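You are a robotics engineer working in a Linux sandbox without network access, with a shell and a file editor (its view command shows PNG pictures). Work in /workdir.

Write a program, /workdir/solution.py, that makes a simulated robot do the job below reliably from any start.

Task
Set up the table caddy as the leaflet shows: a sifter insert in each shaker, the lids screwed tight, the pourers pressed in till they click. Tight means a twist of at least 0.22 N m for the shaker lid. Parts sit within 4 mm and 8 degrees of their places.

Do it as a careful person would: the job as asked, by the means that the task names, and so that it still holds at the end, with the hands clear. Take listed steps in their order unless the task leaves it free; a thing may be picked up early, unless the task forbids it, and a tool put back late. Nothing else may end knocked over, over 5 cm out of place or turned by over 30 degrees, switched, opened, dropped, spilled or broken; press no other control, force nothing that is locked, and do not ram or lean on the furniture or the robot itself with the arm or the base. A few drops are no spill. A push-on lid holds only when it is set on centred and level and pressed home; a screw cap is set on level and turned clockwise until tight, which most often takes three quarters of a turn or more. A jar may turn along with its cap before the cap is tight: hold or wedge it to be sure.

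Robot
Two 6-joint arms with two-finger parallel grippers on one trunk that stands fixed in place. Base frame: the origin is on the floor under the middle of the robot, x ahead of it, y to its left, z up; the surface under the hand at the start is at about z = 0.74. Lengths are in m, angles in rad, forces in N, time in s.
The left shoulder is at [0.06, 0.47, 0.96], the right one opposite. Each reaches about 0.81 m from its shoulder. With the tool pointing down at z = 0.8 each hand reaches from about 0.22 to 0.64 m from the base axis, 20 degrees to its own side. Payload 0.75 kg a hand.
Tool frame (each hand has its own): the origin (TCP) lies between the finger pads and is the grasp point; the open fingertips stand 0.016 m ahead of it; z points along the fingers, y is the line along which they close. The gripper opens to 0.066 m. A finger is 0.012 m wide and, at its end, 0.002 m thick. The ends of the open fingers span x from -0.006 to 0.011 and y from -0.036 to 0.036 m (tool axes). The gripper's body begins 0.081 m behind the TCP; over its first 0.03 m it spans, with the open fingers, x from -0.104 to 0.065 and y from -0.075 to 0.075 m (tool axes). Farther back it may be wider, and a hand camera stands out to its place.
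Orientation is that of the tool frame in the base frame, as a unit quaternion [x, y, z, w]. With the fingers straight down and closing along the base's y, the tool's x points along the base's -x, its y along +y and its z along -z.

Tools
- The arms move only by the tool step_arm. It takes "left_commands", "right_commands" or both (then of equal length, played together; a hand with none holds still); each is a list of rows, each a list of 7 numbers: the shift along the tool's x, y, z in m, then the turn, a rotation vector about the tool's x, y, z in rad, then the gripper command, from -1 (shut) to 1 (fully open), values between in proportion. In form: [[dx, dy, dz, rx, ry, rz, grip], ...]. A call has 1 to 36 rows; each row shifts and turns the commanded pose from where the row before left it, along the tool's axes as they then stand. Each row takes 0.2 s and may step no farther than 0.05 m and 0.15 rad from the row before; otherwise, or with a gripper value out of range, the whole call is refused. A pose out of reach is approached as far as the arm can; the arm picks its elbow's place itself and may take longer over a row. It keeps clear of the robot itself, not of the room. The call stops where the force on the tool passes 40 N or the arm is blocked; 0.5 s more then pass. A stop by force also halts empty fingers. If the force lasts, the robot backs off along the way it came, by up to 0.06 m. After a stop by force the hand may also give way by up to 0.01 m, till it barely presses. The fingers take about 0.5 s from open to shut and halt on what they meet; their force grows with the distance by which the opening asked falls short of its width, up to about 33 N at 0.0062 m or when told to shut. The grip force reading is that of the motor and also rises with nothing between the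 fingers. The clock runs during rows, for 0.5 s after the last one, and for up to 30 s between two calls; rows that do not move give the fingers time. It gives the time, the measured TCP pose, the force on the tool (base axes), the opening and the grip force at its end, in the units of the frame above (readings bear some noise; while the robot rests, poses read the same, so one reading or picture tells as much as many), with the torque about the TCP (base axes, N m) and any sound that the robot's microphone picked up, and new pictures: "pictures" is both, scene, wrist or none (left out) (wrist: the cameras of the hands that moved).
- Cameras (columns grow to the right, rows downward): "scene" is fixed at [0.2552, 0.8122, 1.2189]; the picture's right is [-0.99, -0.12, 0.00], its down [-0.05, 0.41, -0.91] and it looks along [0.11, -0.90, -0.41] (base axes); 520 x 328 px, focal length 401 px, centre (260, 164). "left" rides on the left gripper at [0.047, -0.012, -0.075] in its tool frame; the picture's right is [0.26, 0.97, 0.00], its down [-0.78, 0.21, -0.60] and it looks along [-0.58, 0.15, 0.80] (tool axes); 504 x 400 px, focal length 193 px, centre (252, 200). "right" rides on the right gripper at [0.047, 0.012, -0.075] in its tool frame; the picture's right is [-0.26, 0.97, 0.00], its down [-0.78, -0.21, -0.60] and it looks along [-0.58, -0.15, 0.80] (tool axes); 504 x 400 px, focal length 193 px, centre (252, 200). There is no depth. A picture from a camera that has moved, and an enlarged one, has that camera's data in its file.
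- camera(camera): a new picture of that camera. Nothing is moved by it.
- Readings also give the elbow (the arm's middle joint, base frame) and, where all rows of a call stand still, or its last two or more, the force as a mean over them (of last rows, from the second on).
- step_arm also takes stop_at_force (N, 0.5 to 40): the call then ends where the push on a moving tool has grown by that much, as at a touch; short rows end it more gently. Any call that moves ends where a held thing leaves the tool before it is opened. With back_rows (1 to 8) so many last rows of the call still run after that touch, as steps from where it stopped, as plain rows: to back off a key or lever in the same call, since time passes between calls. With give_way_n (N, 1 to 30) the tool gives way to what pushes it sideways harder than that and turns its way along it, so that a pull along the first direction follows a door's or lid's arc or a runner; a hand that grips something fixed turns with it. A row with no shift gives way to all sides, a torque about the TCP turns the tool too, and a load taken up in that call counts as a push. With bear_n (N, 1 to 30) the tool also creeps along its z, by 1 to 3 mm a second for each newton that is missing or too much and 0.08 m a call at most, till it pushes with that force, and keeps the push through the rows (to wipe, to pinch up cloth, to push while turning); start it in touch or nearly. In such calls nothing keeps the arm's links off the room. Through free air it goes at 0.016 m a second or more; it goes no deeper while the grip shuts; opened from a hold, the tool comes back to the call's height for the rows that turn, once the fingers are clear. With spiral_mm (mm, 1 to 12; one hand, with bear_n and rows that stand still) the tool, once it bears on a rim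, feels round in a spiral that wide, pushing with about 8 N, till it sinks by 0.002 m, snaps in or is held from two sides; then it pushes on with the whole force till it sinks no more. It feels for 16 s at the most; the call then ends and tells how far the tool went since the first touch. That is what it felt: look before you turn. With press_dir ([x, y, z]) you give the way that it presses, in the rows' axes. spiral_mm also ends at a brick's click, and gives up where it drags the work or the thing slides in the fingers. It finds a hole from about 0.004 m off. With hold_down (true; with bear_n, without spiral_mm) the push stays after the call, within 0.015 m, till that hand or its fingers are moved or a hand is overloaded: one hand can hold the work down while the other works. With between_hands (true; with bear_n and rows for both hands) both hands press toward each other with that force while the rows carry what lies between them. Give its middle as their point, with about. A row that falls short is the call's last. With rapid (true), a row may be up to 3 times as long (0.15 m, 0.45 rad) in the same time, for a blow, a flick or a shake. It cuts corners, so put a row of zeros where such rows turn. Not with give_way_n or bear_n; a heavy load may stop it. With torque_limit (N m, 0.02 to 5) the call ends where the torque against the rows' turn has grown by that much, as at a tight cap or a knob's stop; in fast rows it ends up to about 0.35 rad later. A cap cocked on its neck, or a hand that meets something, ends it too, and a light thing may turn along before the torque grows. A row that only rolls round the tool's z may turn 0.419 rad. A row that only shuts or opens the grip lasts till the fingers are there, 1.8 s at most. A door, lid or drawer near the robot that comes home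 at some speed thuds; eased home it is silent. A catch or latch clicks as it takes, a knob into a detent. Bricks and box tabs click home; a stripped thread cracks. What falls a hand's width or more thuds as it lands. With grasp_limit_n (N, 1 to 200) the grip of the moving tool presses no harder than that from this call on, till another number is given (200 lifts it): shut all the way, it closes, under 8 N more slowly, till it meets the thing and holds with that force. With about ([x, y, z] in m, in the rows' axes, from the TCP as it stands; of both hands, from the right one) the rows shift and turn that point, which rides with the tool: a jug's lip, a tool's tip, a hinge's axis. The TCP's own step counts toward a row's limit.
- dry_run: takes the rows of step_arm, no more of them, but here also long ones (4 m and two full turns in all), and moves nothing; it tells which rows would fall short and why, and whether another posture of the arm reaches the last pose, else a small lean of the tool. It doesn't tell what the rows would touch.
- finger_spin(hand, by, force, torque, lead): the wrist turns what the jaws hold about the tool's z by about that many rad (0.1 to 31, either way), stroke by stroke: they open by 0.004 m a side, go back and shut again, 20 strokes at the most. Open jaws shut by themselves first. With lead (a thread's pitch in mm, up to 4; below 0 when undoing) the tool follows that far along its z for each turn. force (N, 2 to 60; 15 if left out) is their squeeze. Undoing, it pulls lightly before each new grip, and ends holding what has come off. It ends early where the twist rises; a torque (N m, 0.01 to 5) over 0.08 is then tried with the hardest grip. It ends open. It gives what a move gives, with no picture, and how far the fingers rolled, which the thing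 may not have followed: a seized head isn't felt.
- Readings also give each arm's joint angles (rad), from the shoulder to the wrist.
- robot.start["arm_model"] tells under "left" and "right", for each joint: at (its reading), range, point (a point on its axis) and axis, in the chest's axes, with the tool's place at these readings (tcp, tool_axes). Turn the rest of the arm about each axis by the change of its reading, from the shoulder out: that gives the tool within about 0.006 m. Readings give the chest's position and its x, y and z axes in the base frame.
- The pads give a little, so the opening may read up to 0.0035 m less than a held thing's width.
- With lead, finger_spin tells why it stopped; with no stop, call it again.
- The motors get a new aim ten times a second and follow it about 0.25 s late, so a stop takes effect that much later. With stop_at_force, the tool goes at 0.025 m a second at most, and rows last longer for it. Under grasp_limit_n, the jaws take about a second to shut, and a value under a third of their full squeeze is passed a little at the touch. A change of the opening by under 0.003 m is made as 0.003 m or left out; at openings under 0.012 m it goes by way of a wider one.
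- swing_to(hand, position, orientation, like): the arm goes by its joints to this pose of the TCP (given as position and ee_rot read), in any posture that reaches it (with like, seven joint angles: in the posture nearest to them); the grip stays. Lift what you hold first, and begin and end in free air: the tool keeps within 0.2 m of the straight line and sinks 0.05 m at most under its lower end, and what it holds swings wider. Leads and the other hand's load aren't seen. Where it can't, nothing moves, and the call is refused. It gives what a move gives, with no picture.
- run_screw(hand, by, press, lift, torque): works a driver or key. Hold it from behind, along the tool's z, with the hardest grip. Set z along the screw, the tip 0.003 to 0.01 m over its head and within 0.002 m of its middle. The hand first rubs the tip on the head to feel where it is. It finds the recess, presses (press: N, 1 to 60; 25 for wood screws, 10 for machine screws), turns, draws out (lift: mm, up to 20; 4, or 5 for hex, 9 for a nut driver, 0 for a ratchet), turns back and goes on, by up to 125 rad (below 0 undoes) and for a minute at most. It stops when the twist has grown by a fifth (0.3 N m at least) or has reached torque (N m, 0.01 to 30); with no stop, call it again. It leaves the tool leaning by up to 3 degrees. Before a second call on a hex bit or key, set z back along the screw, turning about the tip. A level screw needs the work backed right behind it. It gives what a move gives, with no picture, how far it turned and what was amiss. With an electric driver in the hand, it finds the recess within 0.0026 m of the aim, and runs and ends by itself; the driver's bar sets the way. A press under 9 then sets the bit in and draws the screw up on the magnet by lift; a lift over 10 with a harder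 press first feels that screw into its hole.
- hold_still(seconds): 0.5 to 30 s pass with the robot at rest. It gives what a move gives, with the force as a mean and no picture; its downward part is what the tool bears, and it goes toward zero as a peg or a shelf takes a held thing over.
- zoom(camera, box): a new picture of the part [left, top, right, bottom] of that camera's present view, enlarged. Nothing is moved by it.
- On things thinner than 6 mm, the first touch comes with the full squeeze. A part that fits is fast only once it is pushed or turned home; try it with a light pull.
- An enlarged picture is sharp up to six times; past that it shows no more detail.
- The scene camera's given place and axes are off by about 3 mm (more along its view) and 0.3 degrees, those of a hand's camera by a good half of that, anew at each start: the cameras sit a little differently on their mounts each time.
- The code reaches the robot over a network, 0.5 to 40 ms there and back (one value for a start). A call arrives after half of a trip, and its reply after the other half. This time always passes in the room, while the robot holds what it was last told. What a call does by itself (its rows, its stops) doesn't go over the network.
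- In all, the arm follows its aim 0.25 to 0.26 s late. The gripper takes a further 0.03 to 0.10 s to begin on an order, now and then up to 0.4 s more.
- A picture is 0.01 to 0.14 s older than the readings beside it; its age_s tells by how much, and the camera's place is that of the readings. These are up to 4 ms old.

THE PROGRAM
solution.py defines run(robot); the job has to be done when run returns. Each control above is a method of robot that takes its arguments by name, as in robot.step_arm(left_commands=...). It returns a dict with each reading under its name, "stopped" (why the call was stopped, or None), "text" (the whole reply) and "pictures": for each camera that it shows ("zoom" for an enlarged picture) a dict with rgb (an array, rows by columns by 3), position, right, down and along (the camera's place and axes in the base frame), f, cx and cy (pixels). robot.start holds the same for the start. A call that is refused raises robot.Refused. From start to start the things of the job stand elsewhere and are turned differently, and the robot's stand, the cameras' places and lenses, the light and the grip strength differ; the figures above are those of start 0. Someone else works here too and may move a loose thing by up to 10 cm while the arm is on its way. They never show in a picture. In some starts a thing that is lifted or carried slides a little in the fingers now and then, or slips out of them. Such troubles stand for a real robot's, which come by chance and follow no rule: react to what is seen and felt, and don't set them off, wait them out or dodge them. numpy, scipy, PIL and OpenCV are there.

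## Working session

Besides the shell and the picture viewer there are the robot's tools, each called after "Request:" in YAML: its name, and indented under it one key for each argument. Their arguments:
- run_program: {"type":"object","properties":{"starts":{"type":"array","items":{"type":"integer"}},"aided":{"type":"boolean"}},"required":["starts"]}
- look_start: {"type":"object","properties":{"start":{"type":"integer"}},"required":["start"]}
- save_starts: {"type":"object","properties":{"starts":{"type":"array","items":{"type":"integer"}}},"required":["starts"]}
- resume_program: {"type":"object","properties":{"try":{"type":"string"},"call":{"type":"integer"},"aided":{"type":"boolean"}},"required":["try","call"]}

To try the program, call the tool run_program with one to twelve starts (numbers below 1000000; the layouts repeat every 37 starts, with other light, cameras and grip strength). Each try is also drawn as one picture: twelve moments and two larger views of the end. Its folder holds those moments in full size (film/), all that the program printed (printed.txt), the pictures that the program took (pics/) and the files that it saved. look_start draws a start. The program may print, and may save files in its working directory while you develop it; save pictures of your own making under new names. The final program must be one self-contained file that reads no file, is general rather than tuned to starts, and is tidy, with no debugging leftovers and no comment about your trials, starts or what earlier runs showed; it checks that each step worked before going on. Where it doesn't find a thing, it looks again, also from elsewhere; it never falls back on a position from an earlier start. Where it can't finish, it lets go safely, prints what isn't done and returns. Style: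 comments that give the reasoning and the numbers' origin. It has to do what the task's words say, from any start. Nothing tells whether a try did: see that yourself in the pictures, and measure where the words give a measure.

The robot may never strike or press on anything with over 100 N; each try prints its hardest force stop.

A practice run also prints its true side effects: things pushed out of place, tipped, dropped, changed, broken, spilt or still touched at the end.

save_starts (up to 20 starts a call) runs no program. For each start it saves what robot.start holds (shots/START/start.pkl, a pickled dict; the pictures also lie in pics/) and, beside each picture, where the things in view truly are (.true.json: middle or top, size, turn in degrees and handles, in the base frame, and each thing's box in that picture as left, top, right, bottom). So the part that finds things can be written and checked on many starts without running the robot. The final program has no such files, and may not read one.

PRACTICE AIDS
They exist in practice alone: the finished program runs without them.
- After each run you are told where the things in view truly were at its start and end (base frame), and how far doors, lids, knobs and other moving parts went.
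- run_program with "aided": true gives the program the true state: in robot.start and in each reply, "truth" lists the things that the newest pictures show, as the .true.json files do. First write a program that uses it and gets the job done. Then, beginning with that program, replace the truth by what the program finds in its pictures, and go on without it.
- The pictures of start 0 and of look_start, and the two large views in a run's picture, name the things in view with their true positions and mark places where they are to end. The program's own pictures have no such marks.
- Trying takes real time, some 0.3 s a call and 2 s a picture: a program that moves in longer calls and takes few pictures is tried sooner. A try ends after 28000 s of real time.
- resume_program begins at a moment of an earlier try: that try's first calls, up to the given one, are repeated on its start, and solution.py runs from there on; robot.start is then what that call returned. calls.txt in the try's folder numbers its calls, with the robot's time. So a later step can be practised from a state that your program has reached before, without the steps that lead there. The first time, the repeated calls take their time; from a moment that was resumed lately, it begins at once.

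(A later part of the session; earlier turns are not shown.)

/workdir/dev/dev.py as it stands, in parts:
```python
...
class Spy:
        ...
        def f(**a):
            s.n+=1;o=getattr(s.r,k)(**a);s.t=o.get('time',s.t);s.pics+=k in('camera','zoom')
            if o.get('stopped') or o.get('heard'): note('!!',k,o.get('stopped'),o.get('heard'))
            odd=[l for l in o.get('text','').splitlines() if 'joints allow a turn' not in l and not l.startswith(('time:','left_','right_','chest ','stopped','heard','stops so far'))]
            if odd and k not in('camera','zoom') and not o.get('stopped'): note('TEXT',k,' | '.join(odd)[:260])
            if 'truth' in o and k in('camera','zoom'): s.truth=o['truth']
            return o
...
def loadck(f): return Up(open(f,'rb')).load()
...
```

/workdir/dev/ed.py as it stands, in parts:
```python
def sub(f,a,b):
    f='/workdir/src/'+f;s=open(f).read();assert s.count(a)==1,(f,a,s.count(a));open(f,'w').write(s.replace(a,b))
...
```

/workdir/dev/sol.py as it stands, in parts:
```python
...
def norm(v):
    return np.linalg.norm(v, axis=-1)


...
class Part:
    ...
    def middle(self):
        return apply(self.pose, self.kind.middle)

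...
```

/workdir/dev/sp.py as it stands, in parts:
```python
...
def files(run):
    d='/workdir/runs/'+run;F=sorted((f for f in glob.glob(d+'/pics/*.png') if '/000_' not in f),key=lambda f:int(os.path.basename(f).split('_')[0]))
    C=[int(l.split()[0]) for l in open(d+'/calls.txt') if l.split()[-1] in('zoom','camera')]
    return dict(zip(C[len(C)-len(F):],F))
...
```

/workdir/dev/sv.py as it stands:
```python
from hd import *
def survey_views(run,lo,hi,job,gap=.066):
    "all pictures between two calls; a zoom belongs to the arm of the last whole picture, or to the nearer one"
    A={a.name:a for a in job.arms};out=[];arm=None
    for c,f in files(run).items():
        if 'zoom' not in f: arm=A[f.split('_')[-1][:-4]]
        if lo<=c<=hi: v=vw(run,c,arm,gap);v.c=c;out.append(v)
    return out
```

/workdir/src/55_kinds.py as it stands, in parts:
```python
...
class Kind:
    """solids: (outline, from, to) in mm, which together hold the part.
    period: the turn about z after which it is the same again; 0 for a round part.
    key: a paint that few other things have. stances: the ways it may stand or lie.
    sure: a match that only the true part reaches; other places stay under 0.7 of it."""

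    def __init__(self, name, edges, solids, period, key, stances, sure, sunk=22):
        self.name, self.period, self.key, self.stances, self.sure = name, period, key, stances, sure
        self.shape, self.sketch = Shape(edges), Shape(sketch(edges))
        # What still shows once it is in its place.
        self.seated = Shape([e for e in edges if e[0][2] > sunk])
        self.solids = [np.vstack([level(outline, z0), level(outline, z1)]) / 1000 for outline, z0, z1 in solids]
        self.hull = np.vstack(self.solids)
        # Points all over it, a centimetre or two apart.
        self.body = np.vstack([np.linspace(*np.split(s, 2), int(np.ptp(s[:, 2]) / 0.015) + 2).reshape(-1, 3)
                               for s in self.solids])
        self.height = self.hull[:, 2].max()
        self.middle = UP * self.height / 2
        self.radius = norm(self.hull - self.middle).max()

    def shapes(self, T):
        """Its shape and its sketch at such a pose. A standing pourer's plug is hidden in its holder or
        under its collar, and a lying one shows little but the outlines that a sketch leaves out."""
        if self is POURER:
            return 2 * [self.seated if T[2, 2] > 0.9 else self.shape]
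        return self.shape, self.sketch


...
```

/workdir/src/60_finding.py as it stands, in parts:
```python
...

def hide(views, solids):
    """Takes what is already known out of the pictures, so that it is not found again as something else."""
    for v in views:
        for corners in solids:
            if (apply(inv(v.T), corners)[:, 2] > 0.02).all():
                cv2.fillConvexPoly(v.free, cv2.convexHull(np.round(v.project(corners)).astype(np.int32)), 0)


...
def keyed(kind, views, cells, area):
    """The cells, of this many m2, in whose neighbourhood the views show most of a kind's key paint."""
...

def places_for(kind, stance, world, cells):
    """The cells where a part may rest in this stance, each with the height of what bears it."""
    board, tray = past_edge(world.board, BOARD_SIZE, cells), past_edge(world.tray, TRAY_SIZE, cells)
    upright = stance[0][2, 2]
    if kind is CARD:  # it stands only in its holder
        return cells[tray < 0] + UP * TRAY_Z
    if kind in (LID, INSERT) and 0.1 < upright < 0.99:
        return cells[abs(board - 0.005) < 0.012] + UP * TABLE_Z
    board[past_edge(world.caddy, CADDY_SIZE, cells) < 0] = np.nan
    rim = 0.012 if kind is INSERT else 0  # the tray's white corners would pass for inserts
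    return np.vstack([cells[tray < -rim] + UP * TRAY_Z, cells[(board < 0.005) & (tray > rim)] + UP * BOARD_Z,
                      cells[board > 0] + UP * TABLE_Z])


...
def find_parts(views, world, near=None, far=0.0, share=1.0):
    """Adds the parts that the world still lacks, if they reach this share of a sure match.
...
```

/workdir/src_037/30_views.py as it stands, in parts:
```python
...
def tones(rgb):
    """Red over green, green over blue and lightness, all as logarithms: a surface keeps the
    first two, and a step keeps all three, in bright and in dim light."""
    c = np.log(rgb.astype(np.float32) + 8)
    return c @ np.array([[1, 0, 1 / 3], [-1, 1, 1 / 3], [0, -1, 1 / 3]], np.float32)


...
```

View /workdir/m.png

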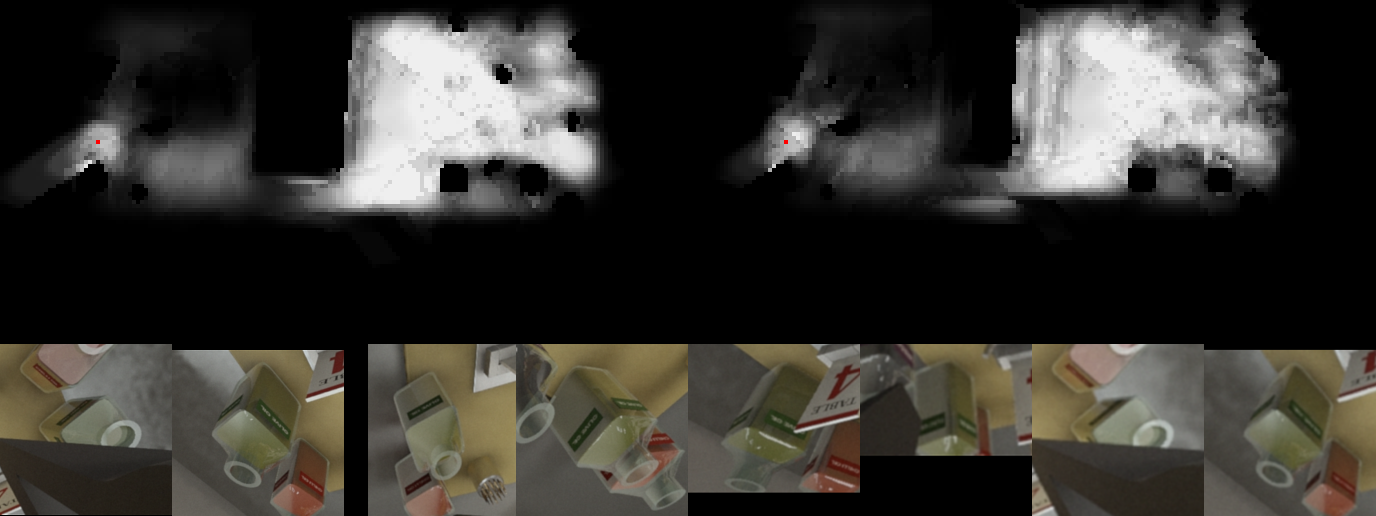

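```bash
cd /workdir && grep -n "small\|paint_maps\|keyed\|\.key" src/*.py; cat src/30_views.py; sed -n 175,268p src/50_shapes.py; ls runs | sed 's/_.*//' | uniq -c | tail; cat build.py
```

```text
src/30_views.py:51:        self.small = tones(cv2.pyrDown(cv2.pyrDown(self.rgb)))
src/40_calibration.py:139:    # The slot and the small pocket tell the caddy's two ends apart.
src/55_kinds.py:27:        self.name, self.period, self.key, self.stances, self.sure = name, period, key, stances, sure
src/60_finding.py:21:def paint_maps(views, paint):
src/60_finding.py:23:        like = likeness(v.small - v.kin.cast, *paint_table([paint])[:5]) * v.free[::4, ::4]
src/60_finding.py:42:def keyed(kind, views, cells, area):
src/60_finding.py:46:    for v, patch, used in zip(views, paint_maps(views, kind.key), chosen):
src/60_finding.py:204:    plain = kind.shape.paints == (kind.key or "mirror")
src/60_finding.py:243:        some = keyed(kind, views, some, 0.06) if kind.key else some
src/60_finding.py:255:                   if kind.key and rival.key == kind.key and rival is not kind):
# ---------------------------------------------------------------- pictures

def camera_pose(picture):
    u, _, v = np.linalg.svd(np.array([picture["right"], picture["down"], picture["along"]]).T)
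    return pose(picture["position"], u @ v)


# The corners of one finger in tool axes, y counted from its pad, as the hand cameras show it.
FINGER = np.array([[x * s, y, z] for s in (1, -1) for x, y, z in
                   [(0.007, 0, 0.016), (0.007, 0.004, 0.016), (0.018, 0.002, -0.056),
                    (0.016, 0.036, -0.05)]])


FINGER_MOUNT = np.array([[x * s, y, z] for s in (1, -1) for x, y, z in
                         [(0.019, 0.003, -0.056), (0.019, 0.003, -0.07), (0.02, 0.018, -0.047),
                          (0.02, 0.05, -0.047), (0.02, 0.05, -0.07)]])


def sample(image, uv, nearest=False):
    """The image's values at pixel places (..., 2); zero outside."""
    n = uv.size // 2
    flat = np.zeros((-(-max(n, 1) // 1024) * 1024, 2), np.float32)  # remap wants short rows
    flat[:n] = uv.reshape(-1, 2)
    out = cv2.remap(image, flat.reshape(-1, 1024, 2), None,
                    cv2.INTER_NEAREST if nearest else cv2.INTER_LINEAR)
    return out.reshape(len(flat), -1)[:n].reshape(uv.shape[:-1] + image.shape[2:])


def tones(rgb):
    """Red over green, green over blue and lightness, all as logarithms: a surface keeps the
    first two, and a step keeps all three, in bright and in dim light."""
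    c = np.log(rgb.astype(np.float32) + 8)
    return c @ np.array([[1, 0, 1 / 3], [-1, 1, 1 / 3], [0, -1, 1 / 3]], np.float32)


def colour_cast(pictures):
    """Most of the room is grey, so the commonest colour in a camera's pictures is its cast."""
    c = np.vstack([tones(cv2.blur(rgb, (5, 5))[::4, ::4]).reshape(-1, 3) for rgb in pictures])
    c = c[(c[:, 2] > 4.2) & (c[:, 2] < 5.4), :2]
    cast = np.median(c, 0)
    for _ in range(5):
        cast = c[norm(c - cast) < 0.08].mean(0)
    return np.r_[cast, 0].astype(np.float32)


class View:
    """A picture with its camera. `free` is 0 where the camera's own fingers are."""

    def __init__(self, picture, kin=None, reply=None):
        self.rgb = cv2.GaussianBlur(np.asarray(picture["rgb"], np.uint8), (0, 0), 0.6)  # less grain
        self.small = tones(cv2.pyrDown(cv2.pyrDown(self.rgb)))
        self.f = picture["f"]
        self.centre = np.array([picture["cx"], picture["cy"]]) - 0.5  # pixel middles are whole
        self.given = self.T = camera_pose(picture)
        self.kin = kin
        self.free = np.ones(self.rgb.shape[:2], np.uint8)
        if kin:
            self.joints = kin.read_joints(reply)
            self.T = self.true_pose()
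            self.mask_fingers(reply[kin.name + "_finger_gap"])

    def copy(self):
        twin = copy.copy(self)
        twin.free = self.free.copy()
        return twin

    def true_pose(self, errors=None):
        return self.kin.correction(self.joints, errors) @ self.given @ self.kin.remount(errors)

    def mask_fingers(self, gap):
        camera = self.kin.mount @ self.kin.remount()
        for side in (1, -1):
            for part in (FINGER, FINGER_MOUNT):
                uv = self.project((part + [0, gap / 2, 0]) * [1, side, 1], camera)
                hull = cv2.convexHull(np.clip(uv, -3e4, 3e4).astype(np.int32))
                cv2.fillConvexPoly(self.free, hull, 0)
        margin = 2 * int(0.02 * self.f) + 1  # 2 mm at the fingertips, for the mount's error
        self.free = cv2.erode(self.free, np.ones((margin, margin), np.uint8))

    @property
    def eye(self):
        return self.T[:3, 3]

    def project(self, points, T=None):
        T = self.T if T is None else T
        X = (points - T[:3, 3]) @ T[:3, :3]
        return self.f * X[..., :2] / np.maximum(X[..., 2:], 1e-4) + self.centre

    def rays(self, uv):
        xy = (np.asarray(uv, float) - self.centre) / self.f
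        return np.concatenate([xy, np.ones_like(xy[..., :1])], -1) @ self.T[:3, :3].T

    def on_level(self, uv, z):
        d = self.rays(uv)
        return self.eye + d * (z - self.eye[2]) / np.minimum(d[..., 2:], -1e-3)

    def sees(self, points):
        return sample(self.free, self.project(points), True) > 0

    def pixel_size(self, point):
        return max((point - self.eye) @ self.T[:3, 2], 0.02) / self.f

    def colours(self, uv):
        return tones(sample(self.rgb, uv)) - self.kin.cast

    def snap(self, points, outward, along, reach, tone=0, towards=None):
        """Looks for each model edge within `reach` pixels across it.

        tone tells whether its inside is darker (-1) or lighter (1); or `towards` is the way
        that the colour steps going outward. With neither, any step counts.
        Returns the pixels found, the edges' normals there and the steps' strengths."""
        uv = self.project(points)
        t = unit(self.project(points + 1e-3 * along) - uv)
        n = np.stack([t[:, 1], -t[:, 0]], 1)
        n *= np.sign(((self.project(points + 1e-3 * outward) - uv) * n).sum(1))[:, None]
        pitch = max(0.5, reach / 10)
        s = span(reach + 3 * pitch, pitch)
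        line = uv[:, None] + n[:, None] * s[:, None]
        rgb = sum(np.float32(sample(self.rgb, line + k * pitch * t[:, None])) for k in (-2, 0, 2)) / 3
        d, plain = (c[:, 4:] + c[:, 3:-1] - c[:, 1:-3] - c[:, :-4] for c in (tones(rgb), rgb))
        if towards is None:
            tone = np.reshape(tone, (-1, 1))
            step = (norm(d[..., :2]) + np.where(tone, -tone * d[..., 2], abs(d[..., 2]))) / 2
        else:
            step = d @ towards / 2
        s = s[2:-2]
        k = (step * np.exp(-0.5 * (s / reach) ** 2))[:, 1:-1].argmax(1) + 1
        strength = step[np.arange(len(k)), k]
        # Logarithms draw a blurred edge towards its dark side, so the plain values place it.
        plain = (plain * plain[np.arange(len(k)), k][:, None]).sum(-1)
        k = np.where(abs(s - s[k][:, None]) < 1.2 + pitch, plain, -1)[:, 1:-1].argmax(1) + 1
        a, b, c = (plain[np.arange(len(k)), k + j] for j in (-1, 0, 1))
        offset = s[k] + pitch * np.clip((a - c) / np.minimum(2 * (a - 2 * b + c), -1e-6), -1, 1)
        clear = sample(self.free, line[:, ::3], True).min(1) > 0
        return uv + n * offset[:, None], n, strength * clear


def sharpest(views, points, count):
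    """For each view and point: whether it is among the few that show the point largest."""
    size = np.array([v.sees(points) * v.f / norm(points - v.eye) for v in views])
    limit = np.sort(size, 0)[-min(count, len(views))]
    return (size >= np.maximum(limit, 0.3 * size.max(0))) & (size > 0)
        points, along, normal, outward, beyond, paints, weight = zip(*pieces)
        self.along, self.normal, self.outward, self.beyond = np.float32([along, normal, outward, beyond])
        self.points, self.weight = np.float32(points) / 1000, np.float32(weight) / 1000
        self.paints = np.array(paints)
        self.looks, self.tone = np.split(paint_table(paints), [5])
        self.tone = self.tone[0]
        self.outline = self.beyond.any(1)
        self.middle = (self.points.min(0) + self.points.max(0)) / 2

    def squeezed(self, way, share):
        twin = copy.copy(self)
        twin.points = np.float32(self.points - np.outer(self.points @ way, way) * (1 - share))
        return twin

    def showing(self, eyes):
        """How plainly each piece shows from these places (n, 3) in the shape's frame."""
        facing = eyes @ self.normal.T - (self.points * self.normal).sum(1)
        turns_away = facing * (eyes @ self.beyond.T - (self.points * self.beyond).sum(1)) < 0
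        facing /= norm(eyes - self.middle)[:, None]
        return np.where(self.outline, turns_away, np.clip((facing - 0.1) * 2.5, 0, 1))

    def evidence(self, view, poses, straddle):
        """For each pose, the summed match of the pieces that show, and their summed weight.

        A piece matches where its paint lies `straddle` m inside it and another colour outside."""
        local = np.float32(inv(view.T)) @ poses
        weight = self.showing(-np.einsum("kji,kj->ki", local[:, :3, :3], local[:, :3, 3])) * self.weight
        shown = np.flatnonzero(weight)
        k, n = np.divmod(shown, len(self.weight))
        ends = []  # pixels as complex numbers
        for s in (0, straddle):
            points = np.vstack([(self.points + np.float32(s) * self.outward).T, np.ones_like(self.weight)])
            x, y, z = ((local[:, axis] @ points).take(shown) for axis in range(3))
            ends.append((x + 1j * y) * (np.float32(view.f) / np.maximum(z, 1e-4)) + complex(*view.centre))
        across = ends[1] - ends[0]
        across *= np.maximum(1.7 / (abs(across) + 1e-6), 1)  # a picture blurs an edge over 3 pixels
        sides = [uv.view(np.float32).reshape(-1, 2) for uv in (ends[0] - across, ends[0] + across)]
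        weight = weight.take(shown) * sample(view.free, sides[0], True) * sample(view.free, sides[1], True)
        inside, outside = map(view.colours, sides)
        step, tone = inside - outside, self.tone[n]
        contrast = np.hypot(step[:, 0], step[:, 1]) + np.where(tone, tone * step[:, 2], abs(step[:, 2]))
        match = likeness(inside, *self.looks.take(n, 1)) * np.clip(contrast * 4 - 0.15, 0, 1)
        return np.bincount(k, weight * match, len(poses)), np.bincount(k, weight, len(poses))

    def match(self, views, poses, straddle, count=8):
        """From 0 to 1: how well the sharpest few views show this shape at each pose."""
        middles, poses = poses[:, :3, :3] @ self.middle + poses[:, :3, 3], np.float32(poses)
        cells, cell_of = np.unique(np.round(middles / 0.015) @ [1, 1j, 1e-3], return_index=True, return_inverse=True)[1:]
        best = sharpest(views, middles[cells], count)
        good, seen = np.zeros(len(poses)), np.full(len(poses), 0.15 * self.weight.sum())
        batch = 200000 // len(self.weight)
        for view, chosen in zip(views, best):
            used = np.flatnonzero(chosen[cell_of])
            for k in range(0, len(used), batch):
                some = used[k:k + batch]
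                a, b = self.evidence(view, poses[some], straddle)
                good[some] += a
                seen[some] += b
        return good / seen

    def snap(self, view, T, reach):
        """Finds the pieces within `reach` m. Returns them, their pixels, normals and the pixels' size."""
        size, R = view.pixel_size(apply(T, self.middle)), T[:3, :3].T
        n = (self.showing(apply(inv(T), view.eye)[None])[0] > 0.3) & view.sees(apply(T, self.points))
        n &= self.paints != "picks"  # they have no sharp outline
        if reach > 0.0015:
            n &= self.paints != "glass"  # too faint to be told from other edges nearby
        if not n.any():
            return np.zeros((0, 3)), np.zeros((0, 2)), np.zeros((0, 2)), size
        uv, normal, strength = view.snap(apply(T, self.points[n]), self.outward[n] @ R, self.along[n] @ R,
                                         max(reach / size, 1.5), self.tone[n])
        ok = strength > 0.04
        return self.points[n][ok], uv[ok], normal[ok], size

    def fit(self, views, T, sigma, reaches=(0.003, 0.002, 0.001)):
        return fit_edges([(self, T, v) for v in views], apply(T, self.middle), sigma, reaches) @ T


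def fit_edges(members, middle, sigma, reaches=(0.003, 0.002, 0.001), x=np.zeros(6)):
    """The one move that lays the edges of all members (shape, pose, view) on their pictures'.

    sigma tells how far they may shift and turn about `middle`; reaches, how far to look in each round."""
    def move(x):
        return nudged(pose(middle), x) @ pose(-middle)

    def residual(x):
        M = move(x)
        return np.concatenate([((v.project(apply(M @ T, p)) - uv) * normal).sum(1) * size
                               for (_, T, v), (p, uv, normal, size) in zip(members, edges)])

    for reach in reaches:
        edges = [shape.snap(v, move(x) @ T, reach) for shape, T, v in members]
        x = robust_fit(residual, sigma, reach / 2, x)[0]
    return move(x)
      1 038
     12 039
     12 040
      4 041
     12 042
     12 043
      1 044
      8 045
      1 046
     12 047
import glob,sys,re
def build(out='solution.py',dev=True,resume=None,extra=()):
    s='\n\n'.join(open(f).read() for f in sorted(glob.glob('/workdir/src/*.py')))
    if dev: s+='\n\n'+open('/workdir/dev/dev.py').read().replace('RESUME=None','RESUME=%r'%resume)+''.join(open(f).read() for f in extra)
    else: s=''.join(l for l in s.splitlines(True) if not l.rstrip().endswith('#D'))
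    open('/workdir/'+out,'w').write(s)
if __name__=='__main__':
    build('dev/sol.py');a=sys.argv[1:]
    build('solution.py',a!=['final'],next((x for x in a if '/ck/' in x),None),[x for x in a if x.endswith('.py')])
```

```bash
cd /workdir && cat src/25_arm.py src/63_routes.py; ls dev/*.py | tr '\n' ' '
```

```text
# ---------------------------------------------------------------- moving an arm
FULL_GAP, NO_GAP = 0.066, 0.0004  # shut on the card, the gap reads 0.001
STIFFNESS = np.array([120, 280, 250, 45, 110, 20.0])  # N m per rad, from pressing on the table


def usual_lead(q, way):
    """How far a soft joint rests short of its aim: from gravity, and from friction in the way that
    it last moved. Both grow with the links' lever arms (rad, found by stepping each joint to and fro)."""
    fore = np.sin(q[1] + q[2])
    hand = fore * np.cos(q[4]) + np.cos(q[1] + q[2]) * np.sin(q[4]) * np.cos(q[3])
    elbow = fore + hand / 2
    shoulder = np.sin(q[1] + DOG_LEG) + elbow
    return (way * [0.002, 0.0087 * shoulder, 0.0083, 0.0033, 0.0043, 0.0016]
            - [0, 0.004 + 0.0087 * shoulder, 0.0073 * elbow, 0, 0.005 * hand, 0])


class Stopped(Exception):
    """A move ended early: it met something, or the held thing left the fingers."""


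class Arm(Kinematics):
    """Moves one arm to true poses. It keeps track of the commanded pose, `aim`."""

    def __init__(self, robot, name):
        super().__init__(name, robot.start)
        self.robot = robot
        self.reply = robot.start
        self.aim = self.read_pose(self.reply)
        self.target = self.joints  # where the joints are meant to be
        self.way = np.zeros(6, int)  # the way that each joint last moved
        self.learnt = np.zeros((3, 6))  # for each way, what this arm needs beyond the usual lead
        self.opening = FULL_GAP
        self.engaged = False  # whether the fingers, or their load, are down among things
        self.clicks = 0
        self.taken_at = None  # the tool's pose at its last grasp
        self.load, self.hold, self.width = None, None, 0.0  # the held part, the tool in its frame, its width

    @property
    def joints(self):
        return self.inverse(self.read_pose(self.reply))

    @property
    def pose(self):
        return self.true_pose(self.joints)

    @property
    def gap(self):
        return self.reply[self.name + "_finger_gap"]

    @property
    def goal(self):
        """Where the tool is meant to be."""
        return self.true_pose(self.target)

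    @property
    def lead(self):
        """The joints' aim less their target."""
        return usual_lead(self.target, self.way) + self.learnt[self.way, range(6)]

    @property
    def load_pose(self):
        return self.pose @ inv(self.hold)

    def true_pose(self, q):
        return self.forward(q + self.offsets(q))

    def joints_for(self, T):
        q = self.inverse(T)
        if not np.isfinite(q).all():
            raise Stopped("out of reach")
        return q - self.offsets(q - self.errors[:6])

    def rows_to(self, T):
        """Rows from the aim to T, split to keep within 0.05 m and 0.15 rad each."""
        start, twist = self.aim, between(self.aim, T)
        count = int(max(norm(twist[:3]) / 0.049, norm(twist[3:]) / 0.149)) + 1
        rows = []
        for k in range(1, count + 1):
            goal = nudged(start, twist * k / count)
            step = inv(self.aim) @ goal
            rows.append([*step[:3, 3].tolist(), *rotvec(step[:3, :3]).tolist(),
                         2 * float(self.opening) / FULL_GAP - 1])
            self.aim = goal
        return rows

    def send(self, rows, **options):
        for k in range(0, len(rows), 36):
            try:
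                self.reply = self.robot.step_arm(**{self.name + "_commands": rows[k:k + 36]},
                                                 pictures="none", **options)
                why = self.reply["stopped"] or ("out of reach" in self.reply["text"] and "out of reach")
                self.clicks += "snap" in str(self.reply.get("heard"))
            except self.robot.Refused as refusal:
                why = str(refusal)
            if why:
                self.take_over()
                raise Stopped(why)

    def take_over(self):
        """After a stop or one of the robot's own skills, it goes on from where the tool is."""
        self.target = self.joints
        self.aim = self.forward(self.target + self.lead)

    def follow(self, path, **options):
        """Goes through these joint places, leading each joint by its friction."""
        rows = []
        for q in path:
            self.way = np.where(abs(q - self.target) > 0.0007, np.sign(q - self.target), self.way).astype(int)
            self.target = q
            rows += self.rows_to(self.forward(q + self.lead))
        self.send(rows, **options)

    def line_path(self, start, T, step):
        twist = between(start, T)
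        count = int(max(norm(twist[:3]) / step, norm(twist[3:]) / min(0.13, 8 * step))) + 1
        return [self.joints_for(nudged(start, twist * k / count)) for k in range(1, count + 1)]

    def line(self, *poses, step=0.03, **options):
        """Straight lines through these true poses, `step` m in each 0.2 s."""
        path = []
        for start, T in zip((self.goal,) + poses, poses):
            path += self.line_path(start, T, step)
        self.follow(path, **options)

    def trim(self):
        """After a move in free air: what each joint still misses goes into its lead."""
        if norm(self.goal[:3, 3] - self.pose[:3, 3]) > 0.008:  # more than friction explains
            note("ADRIFT", between(self.goal, self.pose) * DEG, (self.target - self.joints) * 1e3)  #D
            return self.fix_aim()
        miss = np.clip(self.target - self.joints, -0.008, 0.008)
        self.learnt += 0.15 * miss
        self.learnt[self.way, range(6)] += 0.3 * miss
        self.learnt = self.learnt.clip(-0.012, 0.012)

    def press(self, T, force):
        """Aims past a pose by as much as the joints give under a downward force, so that the
        tool pushes straight and does not drift sideways."""
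        q = self.target = self.joints_for(T)
        sink = (self.forward(q)[2, 3] - self.forward(q + 1e-4 * np.eye(6))[:, 2, 3]) / 1e-4
        self.send(self.rows_to(self.forward(q + self.lead + sink * force / STIFFNESS)))

    def twist(self, poses, torque):
        """Turns through these poses, one in each 0.2 s. Returns whether this torque ended it."""
        try:
            self.follow([self.joints_for(T) for T in poses], torque_limit=torque)
        except Stopped as why:
            if "torque" not in str(why):
                raise
            return True
        return False

    def grip(self, opening):
        self.opening = float(np.clip(opening, 0, FULL_GAP))
        self.send(self.rows_to(self.aim))

    def fix_aim(self):
        """Rows count on from the robot's own aim, which a stop or a row that falls short shifts unseen.
        Its joint move, here to where the tool should already be, makes that aim known again."""
        self.way = 0 * self.way
        aim = self.forward(self.target + self.lead)
        try:
            self.reply = self.robot.swing_to(hand=self.name, position=aim[:3, 3].tolist(),
                                             orientation=Rotation.from_matrix(aim[:3, :3]).as_quat().tolist(),
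                                             like=list(self.reply[self.name + "_joint angles"]))
        except self.robot.Refused:
            return
        self.aim = aim

    def travel(self, T, speed=1.0):
        """Along a straight line in joint space; at full speed the tool makes 0.2 m a second."""
        start, goal = self.target, self.joints_for(T)
        probe = self.forward(np.linspace(start, goal, 9))
        twists = np.array([between(a, b) for a, b in zip(probe, probe[1:])])
        count = int(8 * max(norm(twists[:, :3]).max() / 0.04, norm(twists[:, 3:]).max() / 0.135) / speed) + 1
        self.follow(np.linspace(start, goal, count + 1)[1:])

    def rest(self):
        """Lets the arm come to rest, since a picture is up to 0.14 s older than its readings."""
        self.reply = self.robot.hold_still(seconds=0.5)

    def look(self, box=None):
        """A picture of this hand's camera, or of a box in it (as shares of its size), enlarged."""
        if box is None:
            return View(self.robot.camera(camera=self.name)["pictures"][self.name], self, self.reply)
        box = np.round(np.tile(self.frame, 2) * box).astype(int).tolist()
        return View(self.robot.zoom(camera=self.name, box=box)["pictures"]["zoom"], self, self.reply)

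    def look_at(self, point, radius):
        """A picture enlarged to a ball round a point."""
        x, y, z = apply(inv(self.pose @ self.mount @ self.remount()), point)
        z = max(z, 0.02)
        half = np.clip(self.focal * radius * norm([x, y, z]) / z ** 2 / self.frame[1], 1 / 12, 1 / 2)
        middle = np.clip(self.focal * np.array([x, y]) / z / self.frame + 0.5, half, 1 - half)
        return self.look(np.r_[middle - half, middle + half])
# ---------------------------------------------------------------- ways through the air
# What a second of travel costs beyond itself while it keeps none, one, ... or all of the MARGINS.
RISK = np.array([300, 40, 12, 3, 0])
# A joint's change counts as this many seconds for each rad, at the speed of Arm.travel.
PACE = np.array([2.7, 2.5, 2.0, 1.0, 1.3, 1.3])


def side_pose(arm, x, y, z, yaw=0.0, lean=0.0, towards=0.0):
    """A pose of the right hand, y counted outward; for the left hand, its mirror image."""
    return pose([x, -arm.side * y, z], tool_axes(arm.side * yaw, lean, arm.side * towards))


def route(arm, heights, start, goal, body):
    """The poses to travel through, each with the speed on the way to it. They are chosen from
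    poses above the two ends; a stretched arm can only rise if it also draws in."""
    poses = [start, goal, side_pose(arm, 0.36, 0.25, 1.1)]
    for T in (start, goal):
        inward = unit((arm.shoulder - T[:3, 3]) * [1, 1, 0])
        poses += [shifted(T, rise * (UP + k * inward)) for rise in (0.035, 0.08, 0.14, 0.21) for k in (0, 0.6, 1.4)]
    poses = np.array(poses)
    poses = poses[np.isfinite(strain(arm, poses)) | (np.arange(len(poses)) < 2)]
    q = arm.inverse(poses)
    cost = norm((q[:, None] - q) * PACE) + 0.8  # each call ends with a pause
    risks = {}
    while True:  # only the stretches of the best way so far are checked
        before, way = dijkstra(cost, indices=1, return_predecessors=True)[1], [0]
        while way[-1] != 1:
            way.append(before[way[-1]])
        stretches = list(zip(way, way[1:]))
        if all(s in risks for s in stretches):
            return [(poses[j], 0.4 if risks[i, j] else 1.0) for i, j in stretches]
        for i, j in set(stretches) - set(risks):
            forearms, tools = arm.links(np.linspace(q[i], q[j], int(10 * cost[i, j]))[1:-1])
            kept = np.minimum(heights.room(tools, body, 0.015), heights.room(forearms, FOREARM_BODY, 0.015))
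            risks[i, j] = risks[j, i] = RISK[kept].mean() * (cost[i, j] - 0.8)
            cost[i, j] = cost[j, i] = cost[i, j] + risks[i, j]


def viewpoints(arms, heights, target, count, distance=0.2, front=np.zeros(3)):
    """A few (arm, tool pose) from which a place shows clear of things and fingers: from different
    sides, and rather from its front."""
    ray = unit(np.array([-0.15, 0, 1]))  # in tool axes: in the upper half of the picture
    R = np.array([tool_axes(towards + turn, lean, towards) for towards in np.arange(12) * np.pi / 6
                  for lean in (0.1, 0.35, 0.65) for turn in (0, 0.8, -0.8, 1.6, -1.6, np.pi)] * 3)
    far = np.repeat(distance * np.array([0.8, 1.1, 1.5]), len(R) // 3)
    looks = R @ ray
    sight = target - looks[:, None] * np.linspace(0.035, far, 20).T[..., None]
    blocked = (heights.plain[heights.cells(sight[..., 0], sight[..., 1])] > sight[..., 2]).any(1)
    poses = np.array([pose(target - looks * far[:, None] - R @ arm.mount[:3, 3], R) for arm in arms])
    cost = np.array([effort(arm, heights, T, FULL_GAP, (-0.03, 0)) for arm, T in zip(arms, poses)])
    cost += 8 * blocked + 2 * far / distance + 4 * looks @ front
    chosen = []
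    while len(chosen) < count and np.isfinite(cost.min()):
        a, k = np.unravel_index(cost.argmin(), cost.shape)
        chosen.append((arms[a], poses[a, k]))
        cost += 6 * np.exp(-(norm(looks - looks[k]) / 0.5) ** 2)
        cost[a] -= 0.5  # a change of arms takes time
    return sorted(chosen, key=lambda c: c[0].name)
dev/dev.py dev/ds.py dev/e.py dev/e1.py dev/ed.py dev/fit0.py dev/fitshape.py dev/h.py dev/hd.py dev/hx.py dev/kin.py dev/meas.py dev/mkgt.py dev/reg0.py dev/reg1.py dev/rp.py dev/show.py dev/sol.py dev/sp.py dev/sv.py dev/t1.py dev/t10.py dev/t11.py dev/t12.py dev/t13.py dev/t14.py dev/t15.py dev/t16.py dev/t17.py dev/t18.py dev/t2.py dev/t20.py dev/t21.py dev/t22.py dev/t23.py dev/t24.py dev/t25.py dev/t26.py dev/t27.py dev/t28.py dev/t29.py dev/t3.py dev/t30.py dev/t31.py dev/t32.py dev/t33.py dev/t34.py dev/t35.py dev/t36.py dev/t37.py dev/t38.py dev/t4.py dev/t40.py dev/t41.py dev/t42.py dev/t43.py dev/t44.py dev/t45.py dev/t46.py dev/t47.py dev/t48.py dev/t49.py dev/t5.py dev/t50.py dev/t51.py dev/t52.py dev/t53.py dev/t54.py dev/t55.py dev/t56.py dev/t57.py dev/t58.py dev/t59.py dev/t6.py dev/t60.py dev/t61.py dev/t62.py dev/t63.py dev/t64.py dev/t65.py dev/t66.py dev/t67.py dev/t68.py dev/t69.py dev/t7.py dev/t70.py dev/t71.py dev/t72.py dev/t73.py dev/t74.py dev/t75.py dev/t76.py dev/t8.py dev/t9.py dev/tcal.py dev/tcal2.py dev/tplan.py dev/vis.py dev/viz.py dev/x.py dev/x1.py dev/x5.py dev/x6.py dev/x7.py dev/x8.py dev/x_cal.py dev/x_fric.py 
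```

```bash
cd /workdir/dev && export OMP_NUM_THREADS=1 OPENBLAS_NUM_THREADS=1 && cat ed.py dev.py && python3 - <<'E'
from ed import *
import re
s=open('/workdir/src/60_finding.py').read()
a=s.index('def paint_maps');b=s.index('def hide(');s=s[:a]+s[b:]
a=s.index('def keyed');b=s.index('def places_for');s=s[:a]+s[b:]
s=s.replace("        some = keyed(kind, views, some, 0.06) if kind.key else some\n","")
open('/workdir/src/60_finding.py','w').write(s)
sub('30_views.py',"        self.small = tones(cv2.pyrDown(cv2.pyrDown(self.rgb)))\n","")
sub('55_kinds.py',"key: a paint that few other things have.","key: the paint of its label, if it has one.")
E
cd .. && python3 build.py && cd dev && cat > t77.py <<'E'
from sv import *
import time
for d in sorted(glob.glob('/workdir/runs/04[237]_*'))[int(sys.argv[1])::2]:
    run=os.path.basename(d)
    cs=sorted(int(f) for f in os.listdir(d+'/ck'));c=cs[1] if cs[0]<50 else cs[0]
    job=loadck(d+'/ck/%d'%c);W=job.world;old=W.parts;W.parts=[]
    V=survey_views(run,1,min(c,196),job);t=time.time()
    faint=find_parts(V,W);t=time.time()-t
    diff=[(p.kind.name,p.middle.round(3),round(p.match,2)) for p in W.parts if min([norm(p.middle-q.middle) for q in old if q.kind is p.kind]+[9])>.004]
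    print(run,c,len(old),len(W.parts),'%.0fs'%t,[k.name for k in W.lacking],[(round(f[0],2),f[1].name) for f in faint],diff,flush=True)
E
(python3 t77.py 0 > o0.txt 2>&1 & python3 t77.py 1 > o1.txt 2>&1; wait); sort o0.txt o1.txt
```

```text
def sub(f,a,b):
    f='/workdir/src/'+f;s=open(f).read();assert s.count(a)==1,(f,a,s.count(a));open(f,'w').write(s.replace(a,b))
def cut(f,a,b,new):
    "replace from a up to (not including) b; b=None: to the end"
    f='/workdir/src/'+f;s=open(f).read();assert s.count(a)==1,(f,a,s.count(a));i=s.index(a);j=len(s) if b is None else s.index(b,i+1);open(f,'w').write(s[:i]+new+s[j:])
import pickle,os,sys,io,time,traceback,warnings
warnings.simplefilter('ignore');cv2.setNumThreads(1)
DEG=np.array([1e3]*3+[57.3]*3)
class Spy:
    def __init__(s,r,n=0): s.r,s.n,s.start,s.Refused,s.t,s.pics=r,n,r.start,r.Refused,0,0
    def __getattr__(s,k):
        def f(**a):
            s.n+=1;o=getattr(s.r,k)(**a);s.t=o.get('time',s.t);s.pics+=k in('camera','zoom')
            if o.get('stopped') or o.get('heard'): note('!!',k,o.get('stopped'),o.get('heard'))
            odd=[l for l in o.get('text','').splitlines() if 'joints allow a turn' not in l and not l.startswith(('time:','left_','right_','chest ','stopped','heard','stops so far'))]
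            if odd and k not in('camera','zoom') and not o.get('stopped'): note('TEXT',k,' | '.join(odd)[:260])
            if 'truth' in o and k in('camera','zoom'): s.truth=o['truth']
            return o
        return f
def fmt(x):
    if isinstance(x,np.ndarray): return '['+' '.join(('%.3f' if abs(x).max()<1 and len(x)==3 else '%.1f')%v for v in x)+']'
    return '%.4g'%x if isinstance(x,(float,np.floating)) else str(x)
def note(*a):
    if SPY: open('log.txt','a').write('%d %.0f '%(SPY.n,SPY.t)+' '.join(map(fmt,a))+'\n')
SPY=None
class Pk(pickle.Pickler):
    def persistent_id(s,o): return o.name if isinstance(o,Kind) else 'robot' if isinstance(o,Spy) else ('cls',o.__name__) if isinstance(o,type) and o.__name__ in('Job','Arm','World','Part','Seat') else None
class Up(pickle.Unpickler):
    def persistent_load(s,i): return SPY if i=='robot' else globals()[i[1]] if isinstance(i,tuple) else next(k for k in WANTED if k.name==i)
def checkpoint(job):
    if SPY:
        os.makedirs('ck',exist_ok=True);Pk(open('ck/%d'%SPY.n,'wb')).dump(job);note('ck cpu %.0f'%time.process_time())
def loadck(f): return Up(open(f,'rb')).load()
RESUME=None
def run(robot):
    global SPY
    SPY=Spy(robot)
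    try:
        if RESUME: SPY.n=int(RESUME.split('/')[-1]);job=loadck('/workdir/runs/'+RESUME)
        else: job=Job(SPY)
        job.work()
    except Exception as e: print('EXC',repr(e),[(f.name,f.lineno) for f in traceback.extract_tb(e.__traceback__)][1:][-5:]);note('EXC',traceback.format_exc())
    print('t %.0f cpu %.0f'%(SPY.t,time.process_time()),sum('TROUBLE' in l for l in open('log.txt')),'troubles')
042_start135 164 19 20 20s [] [] [('olive oil', array([ 0.449, -0.566,  0.765]), np.float64(0.58))]
042_start136 164 20 20 20s [] [] []
042_start137 164 20 20 13s [] [] []
042_start138 175 19 0 2s ['chilli flakes', 'oregano', 'cheese', 'salt', 'olive oil', 'chilli oil', 'vinegar', 'lid', 'insert', 'pourer', 'card', 'toothpicks'] [] []
042_start139 164 20 20 22s [] [] []
042_start140 164 20 20 13s [] [] []
042_start141 164 20 20 7s [] [] []
042_start142 164 20 20 18s [] [] []
042_start143 164 20 20 6s [] [] []
042_start144 164 20 20 7s [] [] []
042_start145 164 20 20 18s [] [] []
042_start146 164 20 20 16s [] [] []
043_start147 164 20 20 18s [] [] []
043_start148 164 20 20 15s [] [] []
043_start149 164 20 20 6s [] [] []
043_start150 164 20 20 11s [] [] []
043_start151 164 20 20 16s [] [] []
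043_start152 164 20 20 10s [] [] []
043_start153 164 20 20 6s [] [] []
043_start154 164 20 20 10s [] [] []
043_start155 164 20 20 15s [] [] []
043_start156 164 20 20 17s [] [] []
043_start157 164 20 20 15s [] [] []
043_start158 164 20 20 6s [] [] []
047_start159 196 20 20 8s [] [] []
047_start160 196 19 20 6s [] [] [('olive oil', array([ 0.581, -0.45 ,  0.816]), np.float64(0.53))]
047_start161 196 20 20 5s [] [] []
047_start162 196 20 20 11s [] [] []
047_start163 196 20 20 10s [] [] []
047_start164 196 20 20 10s [] [] []
047_start165 196 20 20 6s [] [] []
047_start166 196 20 20 6s [] [] []
047_start167 196 20 20 5s [] [] []
047_start168 196 20 20 12s [] [] []
047_start169 196 20 20 9s [] [] []
047_start170 196 20 20 9s [] [] []
```

```bash
cd /workdir/dev && export OMP_NUM_THREADS=1 OPENBLAS_NUM_THREADS=1 && cat > t78.py <<'E'
from sv import *
run='042_start138';job=ck(run,176);V=survey_views(run,1,175,job);print(len(V),[v.c for v in V if not np.isfinite(v.T).all()]);print([(c,os.path.basename(f)) for c,f in files(run).items() if 150<c<180])
E
python3 t78.py; head -20 ../runs/042_start138/log.txt | cut -c1-200; sed -n 1,80p ../src/20_kinematics.py
```

```text
99 [168, 172, 175]
[(152, '168_right.png'), (153, '169_zoom.png'), (154, '170_zoom.png'), (157, '173_right.png'), (158, '174_zoom.png'), (159, '175_zoom.png'), (162, '179_right.png'), (163, '180_zoom.png'), (164, '181_zoom.png'), (168, '186_zoom.png'), (172, '191_zoom.png'), (175, '194_zoom.png'), (179, '199_zoom.png')]
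0 0 ck cpu 1
1 1 way 1 [1.0]
3 4 way 1 [1.0]
8 8 way 1 [1.0]
13 10 way 1 [1.0]
18 13 way 1 [1.0]
23 16 way 1 [1.0]
28 19 way 1 [1.0]
33 22 way 1 [1.0]
38 25 way 1 [1.0]
43 28 way 1 [1.0]
48 31 way 1 [1.0]
53 33 way 1 [1.0]
58 36 way 1 [1.0]
63 39 way 1 [1.0]
68 42 way 1 [1.0]
73 45 way 1 [1.0]
78 48 way 1 [1.0]
83 51 way 1 [1.0]
84 56 way 1 [1.0]
# ---------------------------------------------------------------- the arms' kinematics
# Link lengths as robot.start["arm_model"] gives them. The upper arm has a 0.06 m dog-leg.
UPPER_ARM, FOREARM, HAND = 0.3059, 0.3, 0.1997
DOG_LEG = np.arctan2(0.06, 0.3)
LINK_TO_TOOL = np.array([[0.0, 0, 1], [0, 1, 0], [-1, 0, 0]])
# Joint ranges with a margin; the elbow also stays 0.3 rad short of a straight arm, 7 mm of reach.
JOINT_LOW = np.array([-1.7, -1.2, DOG_LEG + 0.3, -2.6, 0.12, -2.95])
JOINT_HIGH = np.array([1.7, 1.17, 2.6, 2.6, 2.12, 2.95])


class Kinematics:
    """One arm. Joints: shoulder yaw and pitch, elbow, forearm roll, wrist pitch, wrist roll.

    The true joints are the read ones plus constant offsets and a sag that grows with the
    reach. These, and how the camera sits on its mount, are in `errors` once calibrated."""

    # How large each error may be: six offsets, two sags, the camera's shift and turn.
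    SIGMA = np.array([0.02, 0.012, 0.012, 0.05, 0.03, 0.04, 0.01, 0.01] + [0.002] * 3 + [0.003] * 3)

    def __init__(self, name, start):
        self.name = name
        self.side = -1 if name == "left" else 1  # the left arm is the right one mirrored
        self.shoulder = np.array(start["arm_model"][name]["point"][1]) + start["chest position"]
        self.errors = np.zeros(len(self.SIGMA))
        self.cast = np.zeros(3, np.float32)  # its camera's colour cast
        picture = start["pictures"][name]
        self.mount = inv(self.read_pose(start)) @ camera_pose(picture)
        self.focal, self.frame = picture["f"], np.array(picture["rgb"].shape[1::-1])

    def read_pose(self, reply):
        R = Rotation.from_quat(reply[self.name + "_ee_rot"]).as_matrix()
        return pose(reply[self.name + "_position"], R)

    def read_joints(self, reply):
        a, s = reply[self.name + "_joint angles"], self.side
        return np.array([s * a[0], a[1], a[3], s * a[4], a[5], s * a[6]])

    def links(self, q):
        """The forearm's pose, at the wrist, and the tool's; for one set of joints or for many."""
        yaw, pitch, bend, roll, flex, spin = q.T
        upper = rot_z(yaw) @ rot_y(pitch + DOG_LEG - np.pi / 2)
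        forearm = rot_z(yaw) @ rot_y(pitch + bend - np.pi / 2)
        wrist = self.shoulder + UPPER_ARM * upper[..., 0] + FOREARM * forearm[..., 0]
        R = forearm @ rot_x(roll) @ rot_y(flex) @ rot_x(spin) @ LINK_TO_TOOL
        return pose(wrist, forearm), pose(wrist + HAND * R[..., 2], R)

    def forward(self, q):
        return self.links(q)[1]

    def inverse(self, T):
        """Elbow-up joints for poses (..., 4, 4); NaN where the wrist is out of reach."""
        R = T[..., :3, :3]
        w = T[..., :3, 3] - HAND * R[..., 2] - self.shoulder
        c = ((w ** 2).sum(-1) - UPPER_ARM ** 2 - FOREARM ** 2) / (2 * UPPER_ARM * FOREARM)
        bend = np.arccos(np.where(abs(c) < 1, c, np.nan))
        yaw = np.arctan2(w[..., 1], w[..., 0])
        rise = np.arctan2(w[..., 2], np.hypot(w[..., 0], w[..., 1])) + np.arctan2(
            FOREARM * np.sin(bend), UPPER_ARM + FOREARM * np.cos(bend))
        dip = bend - rise
        x = np.stack([np.cos(yaw) * np.cos(dip), np.sin(yaw) * np.cos(dip), -np.sin(dip)], -1)
        y = np.stack([-np.sin(yaw), np.cos(yaw), 0 * yaw], -1)
        M = np.stack([x, y, np.cross(x, y)], -2) @ R @ LINK_TO_TOOL.T
        return np.stack([yaw, np.pi / 2 - DOG_LEG - rise, bend + DOG_LEG,
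                         np.arctan2(M[..., 1, 0], -M[..., 2, 0]),
                         np.arccos(np.clip(M[..., 0, 0], -1, 1)),
                         np.arctan2(M[..., 0, 1], M[..., 0, 2])], -1)

    def offsets(self, q, errors=None):
        e = self.errors if errors is None else errors
        upper, fore = np.sin(q[1] + DOG_LEG), np.sin(q[1] + q[2])  # the links' lever arms
        return e[:6] + [0, e[6] * (upper + fore - 1.5), e[7] * (fore - 1), 0, 0, 0]

    def correction(self, q, errors=None):
        """What turns a pose read at the joints q into the true one."""
        return self.forward(q + self.offsets(q, errors)) @ inv(self.forward(q))

    def remount(self, errors=None):
        """The true camera in the frame of the given one."""
        e = self.errors if errors is None else errors
        return pose(e[8:11], rot(e[11:14]))
```

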